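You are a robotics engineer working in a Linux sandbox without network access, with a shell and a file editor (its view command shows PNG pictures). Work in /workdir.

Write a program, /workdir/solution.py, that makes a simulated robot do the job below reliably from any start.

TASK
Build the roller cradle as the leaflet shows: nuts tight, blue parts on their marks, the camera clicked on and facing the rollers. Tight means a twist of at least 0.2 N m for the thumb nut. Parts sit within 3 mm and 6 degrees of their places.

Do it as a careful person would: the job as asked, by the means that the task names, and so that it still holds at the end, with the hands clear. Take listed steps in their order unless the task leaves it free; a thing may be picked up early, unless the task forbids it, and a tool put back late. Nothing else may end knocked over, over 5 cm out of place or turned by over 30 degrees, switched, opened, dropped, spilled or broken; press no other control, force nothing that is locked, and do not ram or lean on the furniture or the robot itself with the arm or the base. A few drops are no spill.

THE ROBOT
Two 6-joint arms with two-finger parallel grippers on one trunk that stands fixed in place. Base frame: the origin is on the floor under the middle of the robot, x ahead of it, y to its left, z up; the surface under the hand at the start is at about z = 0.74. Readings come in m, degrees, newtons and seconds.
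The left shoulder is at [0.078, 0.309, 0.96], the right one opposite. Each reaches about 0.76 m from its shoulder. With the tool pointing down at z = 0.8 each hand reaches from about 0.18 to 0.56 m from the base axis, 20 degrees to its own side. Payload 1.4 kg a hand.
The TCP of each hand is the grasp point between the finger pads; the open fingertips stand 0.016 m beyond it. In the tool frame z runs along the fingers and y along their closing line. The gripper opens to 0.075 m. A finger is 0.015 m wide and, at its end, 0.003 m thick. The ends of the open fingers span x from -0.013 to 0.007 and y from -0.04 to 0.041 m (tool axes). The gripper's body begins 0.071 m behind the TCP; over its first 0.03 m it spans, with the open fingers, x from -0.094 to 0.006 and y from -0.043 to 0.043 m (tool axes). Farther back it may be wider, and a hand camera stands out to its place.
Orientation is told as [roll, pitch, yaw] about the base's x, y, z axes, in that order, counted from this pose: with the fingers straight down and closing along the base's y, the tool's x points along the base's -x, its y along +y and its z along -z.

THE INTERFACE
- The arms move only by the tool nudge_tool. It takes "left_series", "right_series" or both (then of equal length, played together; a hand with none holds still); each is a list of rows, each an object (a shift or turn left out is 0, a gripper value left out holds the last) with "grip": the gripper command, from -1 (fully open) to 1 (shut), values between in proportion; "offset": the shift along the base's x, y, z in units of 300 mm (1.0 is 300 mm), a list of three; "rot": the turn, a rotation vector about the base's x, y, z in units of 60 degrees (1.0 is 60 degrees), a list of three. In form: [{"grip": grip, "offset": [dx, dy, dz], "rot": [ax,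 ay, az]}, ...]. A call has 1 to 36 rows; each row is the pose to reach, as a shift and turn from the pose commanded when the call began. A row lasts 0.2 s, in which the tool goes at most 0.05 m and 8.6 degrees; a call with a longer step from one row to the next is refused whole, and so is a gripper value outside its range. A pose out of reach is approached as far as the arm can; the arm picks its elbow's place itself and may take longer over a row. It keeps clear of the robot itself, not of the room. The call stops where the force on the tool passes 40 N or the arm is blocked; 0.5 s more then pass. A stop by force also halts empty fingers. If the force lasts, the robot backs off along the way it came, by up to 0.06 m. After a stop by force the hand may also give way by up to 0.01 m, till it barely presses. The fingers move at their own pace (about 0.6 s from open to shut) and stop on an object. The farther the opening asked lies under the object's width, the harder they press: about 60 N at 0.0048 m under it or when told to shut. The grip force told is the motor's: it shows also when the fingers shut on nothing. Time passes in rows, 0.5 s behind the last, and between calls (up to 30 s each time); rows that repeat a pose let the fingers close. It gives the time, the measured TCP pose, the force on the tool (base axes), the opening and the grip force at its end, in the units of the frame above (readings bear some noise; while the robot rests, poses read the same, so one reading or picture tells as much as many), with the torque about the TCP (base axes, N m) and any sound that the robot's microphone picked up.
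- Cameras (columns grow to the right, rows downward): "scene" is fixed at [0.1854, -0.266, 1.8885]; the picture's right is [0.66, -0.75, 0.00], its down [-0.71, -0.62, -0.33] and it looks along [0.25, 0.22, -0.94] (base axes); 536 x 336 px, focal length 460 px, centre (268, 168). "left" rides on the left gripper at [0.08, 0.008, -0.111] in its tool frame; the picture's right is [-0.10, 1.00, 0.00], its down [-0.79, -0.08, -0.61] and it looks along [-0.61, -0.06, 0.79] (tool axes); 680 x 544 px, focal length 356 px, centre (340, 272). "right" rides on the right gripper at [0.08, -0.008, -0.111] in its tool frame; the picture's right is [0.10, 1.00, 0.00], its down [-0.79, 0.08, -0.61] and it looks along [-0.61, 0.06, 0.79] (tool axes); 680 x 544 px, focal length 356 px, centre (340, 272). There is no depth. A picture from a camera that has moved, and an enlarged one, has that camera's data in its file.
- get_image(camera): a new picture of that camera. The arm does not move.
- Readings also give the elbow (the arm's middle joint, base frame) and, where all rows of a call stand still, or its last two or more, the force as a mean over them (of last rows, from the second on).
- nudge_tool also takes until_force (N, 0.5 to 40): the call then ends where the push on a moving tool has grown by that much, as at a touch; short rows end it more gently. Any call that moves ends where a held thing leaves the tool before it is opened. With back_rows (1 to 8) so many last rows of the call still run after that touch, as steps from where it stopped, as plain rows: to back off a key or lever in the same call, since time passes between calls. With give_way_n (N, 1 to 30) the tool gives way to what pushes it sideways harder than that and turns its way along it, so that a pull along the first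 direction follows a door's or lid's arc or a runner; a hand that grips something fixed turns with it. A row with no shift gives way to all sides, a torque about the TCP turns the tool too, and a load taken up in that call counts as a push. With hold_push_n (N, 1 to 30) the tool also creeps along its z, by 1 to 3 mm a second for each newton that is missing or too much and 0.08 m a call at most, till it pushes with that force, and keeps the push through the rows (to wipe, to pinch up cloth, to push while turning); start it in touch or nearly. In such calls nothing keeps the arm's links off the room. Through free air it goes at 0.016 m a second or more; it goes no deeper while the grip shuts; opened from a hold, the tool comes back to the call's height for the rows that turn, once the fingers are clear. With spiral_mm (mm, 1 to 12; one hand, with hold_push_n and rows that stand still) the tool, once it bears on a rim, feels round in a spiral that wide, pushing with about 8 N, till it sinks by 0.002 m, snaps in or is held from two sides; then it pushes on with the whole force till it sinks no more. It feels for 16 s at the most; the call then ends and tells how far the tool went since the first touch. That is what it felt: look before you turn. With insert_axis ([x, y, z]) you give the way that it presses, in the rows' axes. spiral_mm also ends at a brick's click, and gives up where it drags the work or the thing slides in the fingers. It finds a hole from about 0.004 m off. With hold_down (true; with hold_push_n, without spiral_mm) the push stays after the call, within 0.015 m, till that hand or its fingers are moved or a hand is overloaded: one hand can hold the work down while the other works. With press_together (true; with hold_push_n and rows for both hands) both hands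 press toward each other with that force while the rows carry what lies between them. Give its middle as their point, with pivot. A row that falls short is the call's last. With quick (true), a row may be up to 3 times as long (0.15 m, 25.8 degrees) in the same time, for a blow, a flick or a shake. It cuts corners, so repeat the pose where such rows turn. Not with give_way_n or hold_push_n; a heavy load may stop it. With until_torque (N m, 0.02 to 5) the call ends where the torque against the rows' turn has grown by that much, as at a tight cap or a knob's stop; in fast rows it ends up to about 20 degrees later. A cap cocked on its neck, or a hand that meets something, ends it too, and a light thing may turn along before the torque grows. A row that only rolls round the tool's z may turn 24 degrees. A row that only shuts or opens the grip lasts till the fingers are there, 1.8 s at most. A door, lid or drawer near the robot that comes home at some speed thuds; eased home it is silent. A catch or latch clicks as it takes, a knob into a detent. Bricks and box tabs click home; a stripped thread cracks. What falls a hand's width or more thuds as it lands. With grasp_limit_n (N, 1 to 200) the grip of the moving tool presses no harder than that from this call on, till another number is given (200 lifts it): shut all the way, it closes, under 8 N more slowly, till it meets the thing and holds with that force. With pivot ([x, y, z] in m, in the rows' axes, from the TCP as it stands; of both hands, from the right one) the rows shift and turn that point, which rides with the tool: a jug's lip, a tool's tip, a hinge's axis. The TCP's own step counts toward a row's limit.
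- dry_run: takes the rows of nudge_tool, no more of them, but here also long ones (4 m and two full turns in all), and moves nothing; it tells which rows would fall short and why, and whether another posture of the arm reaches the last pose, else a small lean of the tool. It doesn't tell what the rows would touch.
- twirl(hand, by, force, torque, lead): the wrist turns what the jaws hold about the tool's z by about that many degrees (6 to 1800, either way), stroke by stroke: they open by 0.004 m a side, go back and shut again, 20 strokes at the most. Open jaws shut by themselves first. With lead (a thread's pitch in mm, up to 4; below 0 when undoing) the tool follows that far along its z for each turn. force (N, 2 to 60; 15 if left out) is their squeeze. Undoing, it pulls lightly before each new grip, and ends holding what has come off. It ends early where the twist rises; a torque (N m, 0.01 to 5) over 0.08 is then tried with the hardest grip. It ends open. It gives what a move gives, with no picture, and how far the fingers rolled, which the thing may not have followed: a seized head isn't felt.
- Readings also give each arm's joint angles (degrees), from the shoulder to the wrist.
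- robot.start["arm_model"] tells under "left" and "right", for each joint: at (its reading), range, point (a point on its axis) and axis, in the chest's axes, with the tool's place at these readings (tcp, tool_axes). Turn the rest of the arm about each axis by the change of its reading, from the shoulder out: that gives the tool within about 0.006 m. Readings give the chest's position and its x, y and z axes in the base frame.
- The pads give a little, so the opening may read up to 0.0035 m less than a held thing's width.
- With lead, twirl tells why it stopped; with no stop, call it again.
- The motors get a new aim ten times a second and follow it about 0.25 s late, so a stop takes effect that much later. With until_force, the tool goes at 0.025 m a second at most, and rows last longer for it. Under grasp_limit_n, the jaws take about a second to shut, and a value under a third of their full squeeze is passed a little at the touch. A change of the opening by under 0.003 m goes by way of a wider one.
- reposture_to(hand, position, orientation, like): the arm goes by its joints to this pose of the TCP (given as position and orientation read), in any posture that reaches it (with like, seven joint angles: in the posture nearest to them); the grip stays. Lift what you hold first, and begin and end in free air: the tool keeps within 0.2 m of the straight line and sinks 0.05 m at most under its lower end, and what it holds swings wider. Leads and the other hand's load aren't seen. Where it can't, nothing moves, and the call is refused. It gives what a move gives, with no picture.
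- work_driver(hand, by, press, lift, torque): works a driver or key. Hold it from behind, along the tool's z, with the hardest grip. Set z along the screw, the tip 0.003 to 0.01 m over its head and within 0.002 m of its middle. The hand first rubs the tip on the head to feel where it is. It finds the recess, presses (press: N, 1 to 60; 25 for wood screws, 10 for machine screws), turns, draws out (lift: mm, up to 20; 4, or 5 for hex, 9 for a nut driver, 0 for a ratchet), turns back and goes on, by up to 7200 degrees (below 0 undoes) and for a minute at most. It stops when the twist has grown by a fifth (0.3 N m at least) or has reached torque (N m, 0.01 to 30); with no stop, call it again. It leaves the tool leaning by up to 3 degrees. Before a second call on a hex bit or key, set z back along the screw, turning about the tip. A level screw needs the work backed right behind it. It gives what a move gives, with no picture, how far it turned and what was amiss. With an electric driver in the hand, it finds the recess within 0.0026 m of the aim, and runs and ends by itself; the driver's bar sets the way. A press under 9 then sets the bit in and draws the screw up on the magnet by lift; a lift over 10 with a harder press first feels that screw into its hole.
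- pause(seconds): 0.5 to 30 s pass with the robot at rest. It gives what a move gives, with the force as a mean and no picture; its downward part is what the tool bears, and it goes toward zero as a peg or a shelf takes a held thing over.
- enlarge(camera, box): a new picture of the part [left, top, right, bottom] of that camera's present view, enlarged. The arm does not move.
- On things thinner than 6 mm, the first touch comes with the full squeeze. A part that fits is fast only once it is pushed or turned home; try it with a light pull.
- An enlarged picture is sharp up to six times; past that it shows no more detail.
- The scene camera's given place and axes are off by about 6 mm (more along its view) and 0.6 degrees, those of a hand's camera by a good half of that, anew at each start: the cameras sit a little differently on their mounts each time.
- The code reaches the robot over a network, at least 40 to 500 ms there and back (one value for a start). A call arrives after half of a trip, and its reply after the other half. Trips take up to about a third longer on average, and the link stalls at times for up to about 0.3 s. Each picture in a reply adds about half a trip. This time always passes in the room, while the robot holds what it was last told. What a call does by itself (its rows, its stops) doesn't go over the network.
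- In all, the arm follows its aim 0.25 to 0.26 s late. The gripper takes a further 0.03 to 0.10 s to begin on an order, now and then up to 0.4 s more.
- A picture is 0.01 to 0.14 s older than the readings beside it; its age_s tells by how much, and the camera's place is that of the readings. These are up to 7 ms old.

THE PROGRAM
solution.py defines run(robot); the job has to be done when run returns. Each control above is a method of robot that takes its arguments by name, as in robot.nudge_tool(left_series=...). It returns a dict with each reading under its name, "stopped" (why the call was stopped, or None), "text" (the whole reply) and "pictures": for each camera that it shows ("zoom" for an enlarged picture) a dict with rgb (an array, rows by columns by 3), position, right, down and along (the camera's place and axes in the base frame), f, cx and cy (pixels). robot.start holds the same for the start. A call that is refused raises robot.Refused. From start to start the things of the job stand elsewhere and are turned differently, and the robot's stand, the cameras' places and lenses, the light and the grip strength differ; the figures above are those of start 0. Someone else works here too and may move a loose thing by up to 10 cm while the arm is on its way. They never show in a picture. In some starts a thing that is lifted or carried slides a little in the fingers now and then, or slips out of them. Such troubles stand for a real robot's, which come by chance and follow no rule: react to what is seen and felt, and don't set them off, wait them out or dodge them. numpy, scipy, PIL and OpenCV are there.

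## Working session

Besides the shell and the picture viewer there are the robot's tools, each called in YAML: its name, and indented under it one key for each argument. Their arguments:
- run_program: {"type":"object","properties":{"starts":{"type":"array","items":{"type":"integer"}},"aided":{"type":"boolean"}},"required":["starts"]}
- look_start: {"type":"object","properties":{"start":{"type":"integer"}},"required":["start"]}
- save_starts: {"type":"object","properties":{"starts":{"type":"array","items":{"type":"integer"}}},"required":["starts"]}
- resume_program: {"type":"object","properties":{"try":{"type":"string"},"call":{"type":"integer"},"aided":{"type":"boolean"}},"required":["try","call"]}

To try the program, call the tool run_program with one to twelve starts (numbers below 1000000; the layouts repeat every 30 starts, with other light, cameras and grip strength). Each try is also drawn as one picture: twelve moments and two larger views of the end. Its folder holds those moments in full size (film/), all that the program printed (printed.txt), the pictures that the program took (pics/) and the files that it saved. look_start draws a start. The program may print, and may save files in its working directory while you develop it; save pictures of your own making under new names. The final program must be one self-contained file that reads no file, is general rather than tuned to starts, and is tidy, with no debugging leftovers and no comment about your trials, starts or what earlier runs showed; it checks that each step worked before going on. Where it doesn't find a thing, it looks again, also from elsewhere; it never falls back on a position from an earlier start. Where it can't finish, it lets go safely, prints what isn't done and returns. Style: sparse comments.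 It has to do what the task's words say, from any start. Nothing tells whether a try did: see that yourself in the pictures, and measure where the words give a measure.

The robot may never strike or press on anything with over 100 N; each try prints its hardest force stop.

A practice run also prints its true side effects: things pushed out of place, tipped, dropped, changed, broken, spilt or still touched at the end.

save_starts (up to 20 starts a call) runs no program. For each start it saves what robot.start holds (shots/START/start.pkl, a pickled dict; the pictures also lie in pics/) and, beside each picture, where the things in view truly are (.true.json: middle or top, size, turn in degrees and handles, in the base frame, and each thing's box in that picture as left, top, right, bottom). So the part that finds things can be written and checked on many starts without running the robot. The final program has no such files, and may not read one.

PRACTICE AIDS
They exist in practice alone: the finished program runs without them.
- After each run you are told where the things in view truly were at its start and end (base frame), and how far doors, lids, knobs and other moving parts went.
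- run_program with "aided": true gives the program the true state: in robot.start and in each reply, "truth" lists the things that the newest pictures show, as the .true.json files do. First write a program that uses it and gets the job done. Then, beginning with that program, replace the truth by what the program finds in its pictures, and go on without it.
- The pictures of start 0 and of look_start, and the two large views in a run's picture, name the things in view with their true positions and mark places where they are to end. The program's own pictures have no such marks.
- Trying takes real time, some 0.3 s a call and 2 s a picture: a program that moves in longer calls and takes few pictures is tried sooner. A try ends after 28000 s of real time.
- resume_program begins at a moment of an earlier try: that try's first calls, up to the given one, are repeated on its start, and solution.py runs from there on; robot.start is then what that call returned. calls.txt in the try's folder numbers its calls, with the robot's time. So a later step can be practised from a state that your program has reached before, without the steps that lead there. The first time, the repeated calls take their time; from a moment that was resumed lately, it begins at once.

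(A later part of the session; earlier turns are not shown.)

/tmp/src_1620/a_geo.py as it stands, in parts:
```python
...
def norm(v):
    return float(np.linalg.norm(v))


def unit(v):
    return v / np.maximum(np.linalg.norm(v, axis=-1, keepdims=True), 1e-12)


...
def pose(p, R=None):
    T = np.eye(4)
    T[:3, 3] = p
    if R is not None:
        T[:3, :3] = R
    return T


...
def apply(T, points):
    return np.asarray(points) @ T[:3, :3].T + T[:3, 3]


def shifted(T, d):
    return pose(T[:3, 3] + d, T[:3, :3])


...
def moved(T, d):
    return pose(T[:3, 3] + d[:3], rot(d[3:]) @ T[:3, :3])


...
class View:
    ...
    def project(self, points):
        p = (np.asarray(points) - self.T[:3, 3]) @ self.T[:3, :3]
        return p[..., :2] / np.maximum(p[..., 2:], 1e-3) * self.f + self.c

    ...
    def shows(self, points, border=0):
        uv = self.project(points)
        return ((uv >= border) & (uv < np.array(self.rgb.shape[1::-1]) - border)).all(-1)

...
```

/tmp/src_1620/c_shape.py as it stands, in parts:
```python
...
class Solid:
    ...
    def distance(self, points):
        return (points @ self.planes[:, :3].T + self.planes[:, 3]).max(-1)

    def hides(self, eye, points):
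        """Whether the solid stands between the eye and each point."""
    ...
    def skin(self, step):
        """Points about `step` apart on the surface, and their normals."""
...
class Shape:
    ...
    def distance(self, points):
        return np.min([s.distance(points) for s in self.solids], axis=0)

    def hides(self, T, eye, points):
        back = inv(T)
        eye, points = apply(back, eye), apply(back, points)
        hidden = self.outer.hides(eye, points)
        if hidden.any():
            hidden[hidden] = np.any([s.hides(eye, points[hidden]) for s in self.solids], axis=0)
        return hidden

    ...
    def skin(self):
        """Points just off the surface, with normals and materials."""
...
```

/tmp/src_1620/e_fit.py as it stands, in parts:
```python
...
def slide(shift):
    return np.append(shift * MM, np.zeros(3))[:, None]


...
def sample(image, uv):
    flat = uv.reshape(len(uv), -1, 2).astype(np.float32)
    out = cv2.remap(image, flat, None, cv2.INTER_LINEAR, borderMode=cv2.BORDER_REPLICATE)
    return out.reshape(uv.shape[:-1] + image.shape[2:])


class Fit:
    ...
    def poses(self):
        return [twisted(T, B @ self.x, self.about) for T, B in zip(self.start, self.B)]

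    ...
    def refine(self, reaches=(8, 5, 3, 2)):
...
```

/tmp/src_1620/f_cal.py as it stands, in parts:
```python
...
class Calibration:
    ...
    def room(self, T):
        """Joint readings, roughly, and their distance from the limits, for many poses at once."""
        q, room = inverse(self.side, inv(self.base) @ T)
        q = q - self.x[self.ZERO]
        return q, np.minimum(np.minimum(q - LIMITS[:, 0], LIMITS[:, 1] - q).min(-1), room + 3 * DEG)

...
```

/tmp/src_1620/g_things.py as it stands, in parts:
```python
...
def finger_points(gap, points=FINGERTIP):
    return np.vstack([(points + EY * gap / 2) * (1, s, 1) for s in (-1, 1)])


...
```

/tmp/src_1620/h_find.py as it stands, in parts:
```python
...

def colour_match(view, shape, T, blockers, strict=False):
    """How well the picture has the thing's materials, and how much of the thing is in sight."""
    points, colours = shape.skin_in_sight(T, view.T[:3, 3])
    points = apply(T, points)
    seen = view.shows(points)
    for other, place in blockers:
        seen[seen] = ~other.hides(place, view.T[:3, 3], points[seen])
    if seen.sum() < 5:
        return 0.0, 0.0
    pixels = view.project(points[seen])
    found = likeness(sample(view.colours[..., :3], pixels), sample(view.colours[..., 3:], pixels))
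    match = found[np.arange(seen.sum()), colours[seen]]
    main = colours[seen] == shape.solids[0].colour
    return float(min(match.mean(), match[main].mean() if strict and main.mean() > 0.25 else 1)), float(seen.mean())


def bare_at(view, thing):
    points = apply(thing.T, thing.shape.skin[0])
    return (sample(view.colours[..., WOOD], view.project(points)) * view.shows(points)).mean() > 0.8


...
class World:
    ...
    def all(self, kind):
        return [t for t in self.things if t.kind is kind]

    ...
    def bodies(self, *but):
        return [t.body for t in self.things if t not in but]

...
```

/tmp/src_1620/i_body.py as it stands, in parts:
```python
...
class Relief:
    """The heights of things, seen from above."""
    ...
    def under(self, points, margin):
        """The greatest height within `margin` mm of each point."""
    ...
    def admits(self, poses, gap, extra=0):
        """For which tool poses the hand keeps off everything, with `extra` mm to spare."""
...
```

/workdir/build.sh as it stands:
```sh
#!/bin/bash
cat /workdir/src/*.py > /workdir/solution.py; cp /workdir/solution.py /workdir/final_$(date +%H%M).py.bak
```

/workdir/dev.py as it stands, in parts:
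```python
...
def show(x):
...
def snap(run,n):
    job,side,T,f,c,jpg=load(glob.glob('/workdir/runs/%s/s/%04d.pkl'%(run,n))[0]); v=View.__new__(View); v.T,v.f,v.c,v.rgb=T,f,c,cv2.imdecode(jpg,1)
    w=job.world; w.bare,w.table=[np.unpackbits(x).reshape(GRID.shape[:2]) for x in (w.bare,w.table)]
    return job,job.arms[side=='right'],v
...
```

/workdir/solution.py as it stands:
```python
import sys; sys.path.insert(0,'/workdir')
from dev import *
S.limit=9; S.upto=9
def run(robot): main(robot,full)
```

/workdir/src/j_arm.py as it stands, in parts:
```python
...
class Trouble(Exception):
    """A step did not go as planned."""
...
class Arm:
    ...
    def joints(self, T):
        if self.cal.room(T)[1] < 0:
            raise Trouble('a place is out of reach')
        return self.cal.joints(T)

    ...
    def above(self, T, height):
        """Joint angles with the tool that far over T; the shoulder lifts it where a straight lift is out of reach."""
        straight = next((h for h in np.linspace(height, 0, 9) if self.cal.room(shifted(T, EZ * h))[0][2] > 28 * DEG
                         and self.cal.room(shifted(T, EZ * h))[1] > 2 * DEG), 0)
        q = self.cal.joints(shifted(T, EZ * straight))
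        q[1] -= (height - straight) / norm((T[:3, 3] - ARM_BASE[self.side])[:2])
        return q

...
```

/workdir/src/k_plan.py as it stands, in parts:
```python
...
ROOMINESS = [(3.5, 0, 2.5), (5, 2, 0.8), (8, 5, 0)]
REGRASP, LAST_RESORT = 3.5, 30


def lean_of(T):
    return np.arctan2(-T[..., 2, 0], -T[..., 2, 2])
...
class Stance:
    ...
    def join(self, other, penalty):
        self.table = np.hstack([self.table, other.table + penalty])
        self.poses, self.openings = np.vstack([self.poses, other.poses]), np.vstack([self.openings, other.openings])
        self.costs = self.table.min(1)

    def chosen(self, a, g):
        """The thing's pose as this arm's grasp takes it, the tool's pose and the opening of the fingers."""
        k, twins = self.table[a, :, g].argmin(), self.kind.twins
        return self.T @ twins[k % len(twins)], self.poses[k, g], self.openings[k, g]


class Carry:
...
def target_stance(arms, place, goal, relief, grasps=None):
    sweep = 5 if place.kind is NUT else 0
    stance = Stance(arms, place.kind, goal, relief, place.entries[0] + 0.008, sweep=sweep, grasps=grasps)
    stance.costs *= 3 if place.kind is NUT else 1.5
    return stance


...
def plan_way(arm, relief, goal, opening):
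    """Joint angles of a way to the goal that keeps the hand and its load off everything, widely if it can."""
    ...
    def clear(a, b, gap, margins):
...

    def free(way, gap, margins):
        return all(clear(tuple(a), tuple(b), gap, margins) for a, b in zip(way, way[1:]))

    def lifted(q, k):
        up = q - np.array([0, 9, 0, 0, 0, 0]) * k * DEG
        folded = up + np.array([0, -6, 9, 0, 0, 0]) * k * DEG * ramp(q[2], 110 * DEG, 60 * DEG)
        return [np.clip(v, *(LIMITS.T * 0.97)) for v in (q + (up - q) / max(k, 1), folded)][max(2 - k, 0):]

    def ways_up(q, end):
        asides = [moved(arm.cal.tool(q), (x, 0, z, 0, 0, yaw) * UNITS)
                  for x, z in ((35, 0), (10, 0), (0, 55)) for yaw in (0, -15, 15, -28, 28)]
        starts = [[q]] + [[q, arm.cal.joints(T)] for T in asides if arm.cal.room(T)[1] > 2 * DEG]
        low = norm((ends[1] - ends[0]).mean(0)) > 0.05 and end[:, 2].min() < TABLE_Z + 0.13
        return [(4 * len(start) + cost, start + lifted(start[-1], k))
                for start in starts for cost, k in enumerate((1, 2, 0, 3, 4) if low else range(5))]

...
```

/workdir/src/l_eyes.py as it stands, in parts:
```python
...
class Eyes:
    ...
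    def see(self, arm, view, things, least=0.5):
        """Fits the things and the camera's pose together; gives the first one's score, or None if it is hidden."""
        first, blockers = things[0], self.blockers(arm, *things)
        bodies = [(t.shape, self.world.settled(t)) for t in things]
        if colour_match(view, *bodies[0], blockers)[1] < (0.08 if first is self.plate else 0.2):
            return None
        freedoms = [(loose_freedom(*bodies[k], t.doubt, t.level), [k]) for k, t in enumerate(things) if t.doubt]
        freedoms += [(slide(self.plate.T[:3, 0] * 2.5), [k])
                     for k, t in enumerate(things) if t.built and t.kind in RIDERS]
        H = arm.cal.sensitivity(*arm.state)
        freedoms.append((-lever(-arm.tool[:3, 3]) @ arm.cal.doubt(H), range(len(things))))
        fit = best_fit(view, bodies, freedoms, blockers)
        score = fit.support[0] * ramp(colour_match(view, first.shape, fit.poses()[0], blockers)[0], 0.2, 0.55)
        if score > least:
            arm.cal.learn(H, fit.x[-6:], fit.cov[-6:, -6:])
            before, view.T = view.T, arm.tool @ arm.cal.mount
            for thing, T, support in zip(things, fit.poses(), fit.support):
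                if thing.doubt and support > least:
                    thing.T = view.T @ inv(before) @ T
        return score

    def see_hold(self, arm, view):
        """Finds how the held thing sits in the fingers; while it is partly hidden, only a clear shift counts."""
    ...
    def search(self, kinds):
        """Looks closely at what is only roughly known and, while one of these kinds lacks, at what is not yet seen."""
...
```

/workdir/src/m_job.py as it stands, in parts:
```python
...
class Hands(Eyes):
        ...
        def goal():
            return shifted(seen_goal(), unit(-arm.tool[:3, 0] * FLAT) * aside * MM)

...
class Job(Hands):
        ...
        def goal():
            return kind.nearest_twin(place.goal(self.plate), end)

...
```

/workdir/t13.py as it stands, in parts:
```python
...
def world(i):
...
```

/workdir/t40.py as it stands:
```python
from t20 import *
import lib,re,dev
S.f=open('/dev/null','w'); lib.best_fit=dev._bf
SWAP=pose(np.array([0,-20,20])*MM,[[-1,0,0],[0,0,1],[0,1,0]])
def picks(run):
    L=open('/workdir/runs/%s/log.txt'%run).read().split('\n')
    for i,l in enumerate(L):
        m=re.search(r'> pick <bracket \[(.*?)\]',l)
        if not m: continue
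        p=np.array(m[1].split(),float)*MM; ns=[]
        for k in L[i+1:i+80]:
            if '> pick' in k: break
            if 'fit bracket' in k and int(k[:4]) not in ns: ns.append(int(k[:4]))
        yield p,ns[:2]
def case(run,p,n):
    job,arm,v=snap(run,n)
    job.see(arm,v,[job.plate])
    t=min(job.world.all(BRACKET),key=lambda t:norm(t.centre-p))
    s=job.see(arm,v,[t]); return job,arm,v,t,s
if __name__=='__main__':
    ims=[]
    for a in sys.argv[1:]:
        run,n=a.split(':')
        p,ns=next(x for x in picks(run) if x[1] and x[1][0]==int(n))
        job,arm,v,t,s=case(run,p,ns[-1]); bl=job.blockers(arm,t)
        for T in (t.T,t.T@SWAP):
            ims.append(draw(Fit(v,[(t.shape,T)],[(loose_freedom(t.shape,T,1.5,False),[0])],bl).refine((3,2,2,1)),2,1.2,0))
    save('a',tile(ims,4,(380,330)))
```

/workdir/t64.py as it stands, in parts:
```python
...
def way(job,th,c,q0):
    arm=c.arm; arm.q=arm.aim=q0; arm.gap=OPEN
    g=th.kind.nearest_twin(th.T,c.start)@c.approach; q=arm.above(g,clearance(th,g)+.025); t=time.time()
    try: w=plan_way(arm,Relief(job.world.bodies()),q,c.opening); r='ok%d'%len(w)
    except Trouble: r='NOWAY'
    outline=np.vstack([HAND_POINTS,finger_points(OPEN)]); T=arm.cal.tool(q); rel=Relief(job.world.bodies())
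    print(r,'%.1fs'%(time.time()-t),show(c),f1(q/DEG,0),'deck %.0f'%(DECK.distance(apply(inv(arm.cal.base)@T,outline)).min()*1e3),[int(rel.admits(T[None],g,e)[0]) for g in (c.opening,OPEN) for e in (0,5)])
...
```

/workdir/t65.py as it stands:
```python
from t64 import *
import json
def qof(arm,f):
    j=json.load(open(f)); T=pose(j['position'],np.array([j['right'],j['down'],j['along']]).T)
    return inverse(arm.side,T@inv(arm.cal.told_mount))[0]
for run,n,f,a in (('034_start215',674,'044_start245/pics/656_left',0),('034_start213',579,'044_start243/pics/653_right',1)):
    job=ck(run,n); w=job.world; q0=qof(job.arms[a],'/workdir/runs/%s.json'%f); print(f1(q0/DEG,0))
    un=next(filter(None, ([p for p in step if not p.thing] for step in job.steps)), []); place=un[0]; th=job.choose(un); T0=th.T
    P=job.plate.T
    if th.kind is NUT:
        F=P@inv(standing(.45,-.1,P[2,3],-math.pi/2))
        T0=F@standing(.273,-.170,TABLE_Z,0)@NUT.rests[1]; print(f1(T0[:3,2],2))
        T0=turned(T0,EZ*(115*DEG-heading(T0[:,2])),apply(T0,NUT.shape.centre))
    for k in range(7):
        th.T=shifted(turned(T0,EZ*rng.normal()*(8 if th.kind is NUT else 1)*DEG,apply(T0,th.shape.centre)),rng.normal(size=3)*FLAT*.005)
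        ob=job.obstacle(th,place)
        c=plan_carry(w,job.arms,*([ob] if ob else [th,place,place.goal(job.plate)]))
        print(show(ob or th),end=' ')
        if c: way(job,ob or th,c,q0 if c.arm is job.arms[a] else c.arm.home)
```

```bash
cd /workdir; ./edit <<'E'
sub('src/h_find.py','''def bare_at(view, thing):
''','''def by_its_ends(view, T, blockers):
    """The rail's pose, moved along its length if a steep view shows an end far from where T has it."""
    steps = np.arange(-350, 351)
    line = apply(T, RAIL.shape.centre + np.outer(steps, EX) * MM) + EZ * 10 * MM
    seen = in_sight(view, line, blockers) & (np.abs(unit(line - view.T[:3, 3]) @ T[:3, 0]) < 0.6)
    colours = sample(view.colours, view.project(line))
    sums = np.convolve((colours[:, METAL] - colours[:, WOOD]) * seen, np.ones(311), 'same') - 0.1 * np.abs(steps)
    if sums.max() < sums[steps == 0] + 25:
        return T
    body = RAIL.shape, T @ pose(EX * steps[sums.argmax()] * MM)
    return Fit(view, [body], [(slide(T[:3, 0] * 7), [0])], blockers).search().refine().poses()[0]


def bare_at(view, thing):
''','''def colour_match(view,''','''def in_sight(view, points, blockers):
    seen = view.shows(points)
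    for shape, T in blockers:
        seen[seen] = ~shape.hides(T, view.T[:3, 3], points[seen])
    return seen


def colour_match(view,''','''    seen = view.shows(points)
    for other, place in blockers:
        seen[seen] = ~other.hides(place, view.T[:3, 3], points[seen])
''','''    seen = in_sight(view, points, blockers)
''')
sub('src/l_eyes.py','''                    thing.T = view.T @ inv(before) @ T
''','''                    thing.T = view.T @ inv(before) @ T
            if first.kind is RAIL and first.level and not first.built:
                first.T = by_its_ends(view, first.T, blockers)
''')
sub('src/k_plan.py','((35, 0), (10, 0), (0, 55))','((35, 0), (10, 0), (0, 55), (10, 110))')
E
python3 lint.py; cat > t70.py <<'E'
from t40 import *
n0=0
for f in sorted(glob.glob('/workdir/runs/%s/log.txt'%sys.argv[1])):
    run=f.split('/')[-2]; res=[]
    for n in sorted({int(l[:4]) for l in open(f) if 'fit rail' in l}):
        job,arm,v=snap(run,n); r=job.world.all(RAIL)
        if not r or r[0].built or arm.held or job.steps[2][0].tried: continue
        c=r[0].centre; job.see(arm,v,[job.plate]); s=job.see(arm,v,r,.5); n0+=1
        if norm(r[0].centre-c)>.014: res.append('%d:%s>%s'%(n,f1(c*1e3,0),f1(r[0].centre*1e3,0)))
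    if res: print(run,*res)
print(n0)
E
cat > t71.py <<'E'
from t64 import *
job,arm,v=snap('045_start275',704); job.see(arm,v,[job.plate]); job.see_hold(arm,v)
place=job.steps[2][0]; rel=Relief(job.world.bodies(arm.held))
T,tool,o=target_stance([arm],place,place.goal(job.plate),rel,arm.grasps).chosen(0,0); q=arm.above(tool,.052+.025); t=time.time()
for x in plan_way(arm,rel,q,arm.gap): print(f1(x/DEG,0),f1(arm.cal.tool(x)[:3,3]*1e3,0))
print(time.time()-t)
E
cd /tmp/w; (timeout 280 python3 /workdir/t70.py '04[15]*' > a.txt & timeout 280 python3 /workdir/t70.py '03[46]*' > b.txt; wait); cat a.txt b.txt; python3 /workdir/t71.py
```

```text
always given plan_carry place
always given plan_carry goal
always given send opening
unused ['run']
longest [119, 119, 119, 120, 120, 120, 120, 120, 120, 120, 120, 120] over120 0
045_start245 46:[203 4 749]>[249 85 750] 48:[204 6 750]>[248 86 747] 54:[204 6 750]>[249 85 750] 56:[205 7 750]>[250 84 749]
92
187
Traceback (most recent call last):
  File "/workdir/t71.py", line 5, in <module>
    for x in plan_way(arm,rel,q,arm.gap): print(f1(x/DEG,0),f1(arm.cal.tool(x)[:3,3]*1e3,0))
             ~~~~~~~~^^^^^^^^^^^^^^^^^^^
  File "/workdir/src/k_plan.py", line 250, in plan_way
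    raise Trouble('no free way for the hand')
lib.Trouble: no free way for the hand
```

```bash
cd /workdir; cat > t72.py <<'E'
from t64 import *
job,arm,v=snap('045_start275',704); job.see(arm,v,[job.plate]); job.see_hold(arm,v)
place=job.steps[2][0]; rel=Relief(job.world.bodies(arm.held))
print([show(t) for t in job.world.loose], f1(apply(arm.carried,np.array([[-.155,0,0],[.155,0,0]]))*1e3,0))
for x,z in ((0,0),(10,110),(35,0),(20,110)):
    r=[]
    for s in np.linspace(0,1,8):
        T=shifted(arm.tool,np.array([x,0,z])*MM*s); l=apply(T@arm.hold,np.vstack([RAIL.shape.skin[0],RAIL.shape.corners]))
        h=apply(inv(arm.cal.base)@T,np.vstack([HAND_POINTS,finger_points(arm.gap)]))
        r.append('%.0f,%.0f/%s/%s'%(DECK.distance(apply(inv(arm.cal.base),l)).min()*1e3,DECK.distance(h).min()*1e3,','.join('%.0f'%((l[:,2]-rel.under(l,m)).min()*1e3) for m in (3,8,20)),''.join(str(int(rel.admits(T[None],arm.gap,e)[0])) for e in (0,5,17))))
    print(x,z,*r)
E
cd /tmp/w; python3 /workdir/t72.py
```

```text
['<roller [594 -292 770]>', '<roller [546 -305 770]>', '<roller [497 -319 771]>', '<roller [448 -330 771]>', '<saddle [416 494 767]>', '<saddle [381 210 767]>', '<camera post [355 -414 788]>', '<end stop [229 251 790]>', '<camera [219 -276 755]>', '<rail [241 72 781]>'] [315 209 774 168 -64 770]
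0 0 13,27/30,30,30/111 13,27/30,30,30/111 13,27/30,30,30/111 13,27/30,30,30/111 13,27/30,30,30/111 13,27/30,30,30/111 13,27/30,30,30/111 13,27/30,30,30/111
10 110 13,27/30,30,30/111 -3,29/45,45,45/111 -13,31/61,61,61/111 -11,40/77,77,77/111 -9,55/92,92,92/111 -7,59/108,108,108/111 1,61/124,124,124/111 16,63/140,140,138/111
35 0 13,27/30,30,30/111 13,32/30,30,30/111 13,36/30,30,28/111 13,36/30,30,22/111 13,35/30,30,22/111 14,35/30,28,-20/111 14,35/29,22,-20/111 19,36/28,21,-20/111
20 110 13,27/30,30,30/111 -3,31/45,45,45/111 -10,34/61,61,61/111 -7,40/77,77,77/111 -4,55/92,92,91/111 -0,67/108,108,100/111 3,70/124,124,116/111 16,73/140,140,132/111
```

```bash
cd /workdir; ./edit <<'E'
sub('src/k_plan.py',('    def free(way, gap, margins):','    def lifted('),'''    def free(way, gaps, margins):
        return all(clear(tuple(a), tuple(b), gap, margins) for a, b in zip(way, way[1:]) for gap in gaps)

''',('    def ways_up(q, end):',"    raise Trouble('no free way"),'''    def ways_up(q, end, gaps, margins):
        low = norm((ends[1] - ends[0]).mean(0)) > 0.05 and end[:, 2].min() < TABLE_Z + 0.13
        for steps in SIDESTEPS:
            poses = [moved(arm.cal.tool(q), step * UNITS) for step in steps]
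            if all(arm.cal.room(T)[1] > 2 * DEG for T in poses):
                start = [q] + [arm.cal.joints(T) for T in poses]
                ways = (start + lifted(start[-1], k) for k in ((1, 2, 0, 3, 4) if low else range(5)))
                yield from (way for way in ways if free(way, gaps, margins))

    for margins, count in itertools.product([(0, 5, 17), (0, 1, 12)], (1, 4, 20)):
        outs = zip(range(count), ways_up(arm.q, ends[0], {arm.gap, opening}, margins))
        backs = zip(range(count), ways_up(goal, ends[1], {opening}, margins))
        for (_, out), (_, back) in sorted(itertools.product(outs, backs), key=lambda pair: pair[0][0] + pair[1][0]):
            if free([out[-1], back[-1]], {arm.gap, opening}, margins):
                return out + back[::-1]
''','''REGRASP, LAST_RESORT = 3.5, 30
''','''REGRASP, LAST_RESORT = 3.5, 30
SIDESTEPS = [[], [(0, 0, 55, 0, 0, 0)]] + [[(x, 0, z, 0, 0, yaw) for z in heights] for heights in ([0], [0, 110])
                                           for yaw in (0, -15, 15, -28, 28) for x in (35, 10)]
''')
E
python3 lint.py; cat > t73.py <<'E'
from t64 import *
import collections
C=collections.Counter(); T=[]
for run in sys.argv[1:]:
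    ns=sorted(int(p[-8:-4]) for p in glob.glob('/workdir/runs/%s/s/*.pkl'%run)); prev=None
    for n in ns:
        job,arm,v=snap(run,n)
        if prev and prev[1].side==arm.side and bool(prev[1].held)==bool(arm.held) and norm((prev[1].tool-arm.tool)[:2,3])>.05 or not arm.held and arm.tool[2,3]>.83 and n%3==0:
            j,a=(prev if prev and prev[1].side==arm.side and bool(prev[1].held)==bool(arm.held) else (job,arm)); goal=arm.q if a is not arm else arm.home; t=time.time()
            try: C[len(plan_way(a,Relief(j.world.bodies(a.held)),goal,arm.gap))]+=1
            except Trouble: C['no']+=1; print(run,n)
            T.append(time.time()-t)
        prev=job,arm
print(C,np.mean(T),np.max(T))
E
cd /tmp/w; python3 /workdir/t71.py; (timeout 300 python3 /workdir/t65.py | tail -7 | cut -c1-60 >a.txt & timeout 300 python3 /workdir/t73.py 045_start245 045_start275 034_start210 034_start216 034_start219 > b.txt; wait); cat a.txt b.txt
```

```text
always given plan_carry place
always given plan_carry goal
always given send opening
unused ['run']
longest [119, 119, 119, 120, 120, 120, 120, 120, 120, 120, 120, 120] over120 0
[-44 16 133 30 -2 -107] [242 74 795]
[-40 20 126 32 -2 -103] [277 74 795]
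[-39 8 114 57 -2 -102] [277 74 905]
[-39 -1 114 57 -2 -102] [280 70 950]
[-45 38 65 70 -2 43] [390 17 926]
[-45 53 56 70 -2 43] [406 3 852]
1.3515832424163818
/workdir/runs/034_start215/ck0674.pkl
[-30 38 74 75 -2 -5]
Counter({4: 91, 2: 71, 3: 53, 5: 7, 7: 1, 8: 1, 6: 1}) 0.12353096538119845 1.1746902465820312
Traceback (most recent call last):
  File "/workdir/t65.py", line 8, in <module>
    un=next(filter(None, ([p for p in step if not p.thing] for step in job.steps)), []); place=un[0]; th=job.choose(un); T0=th.T
                                                                                                         ~~~~~~~~~~^^^^
  File "/workdir/dev.py", line 44, in g
    try: r=f(*a,**k)
           ~^^^^^^^^
  File "/workdir/src/m_job.py", line 297, in choose
    sources = [Stance(self.arms, kind, t.T, Relief(world.bodies(t))).costs for t in things]
               ~~~~~~^^^^^^^^^^^^^^^^^^^^^^^^^^^^^^^^^^^^^^^^^^^^^^^
  File "/workdir/src/k_plan.py", line 57, in __init__
    cost = (np.max(strains, axis=1) + [reluctance(arm, poses) for arm in arms]
                                       ~~~~~~~~~~^^^^^^^^^^^^
  File "/workdir/src/k_plan.py", line 33, in reluctance
    for T in arm.tries), np.zeros(len(poses)))
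             ^^^^^^^^^
AttributeError: 'Arm' object has no attribute 'tries'
```

```bash
cd /workdir; python3 lint.py; ./build.sh; wc -l solution.py; head -30 solution.py; python3 -c "import solution; print('ok')"; cp -r src /tmp/src_1812
```

```text
always given plan_carry place
always given plan_carry goal
always given send opening
unused ['run']
longest [119, 119, 119, 120, 120, 120, 120, 120, 120, 120, 120, 120] over120 0
2592 solution.py
"""Builds the roller cradle: finds the parts by their shapes, plans the grasps and seats each by sight and touch."""
import copy
import itertools
import math
from functools import cache, cached_property

import cv2
import numpy as np
from scipy.spatial import ConvexHull

MM = 0.001
DEG = math.pi / 180
TABLE_Z = 0.74
EX, EY, EZ = np.eye(3)


# ---------------------------------------------------------------- poses and pictures

def norm(v):
    return float(np.linalg.norm(v))


def unit(v):
    return v / np.maximum(np.linalg.norm(v, axis=-1, keepdims=True), 1e-12)


def rot(v):
    return cv2.Rodrigues(np.array(v, float))[0]


ok
```

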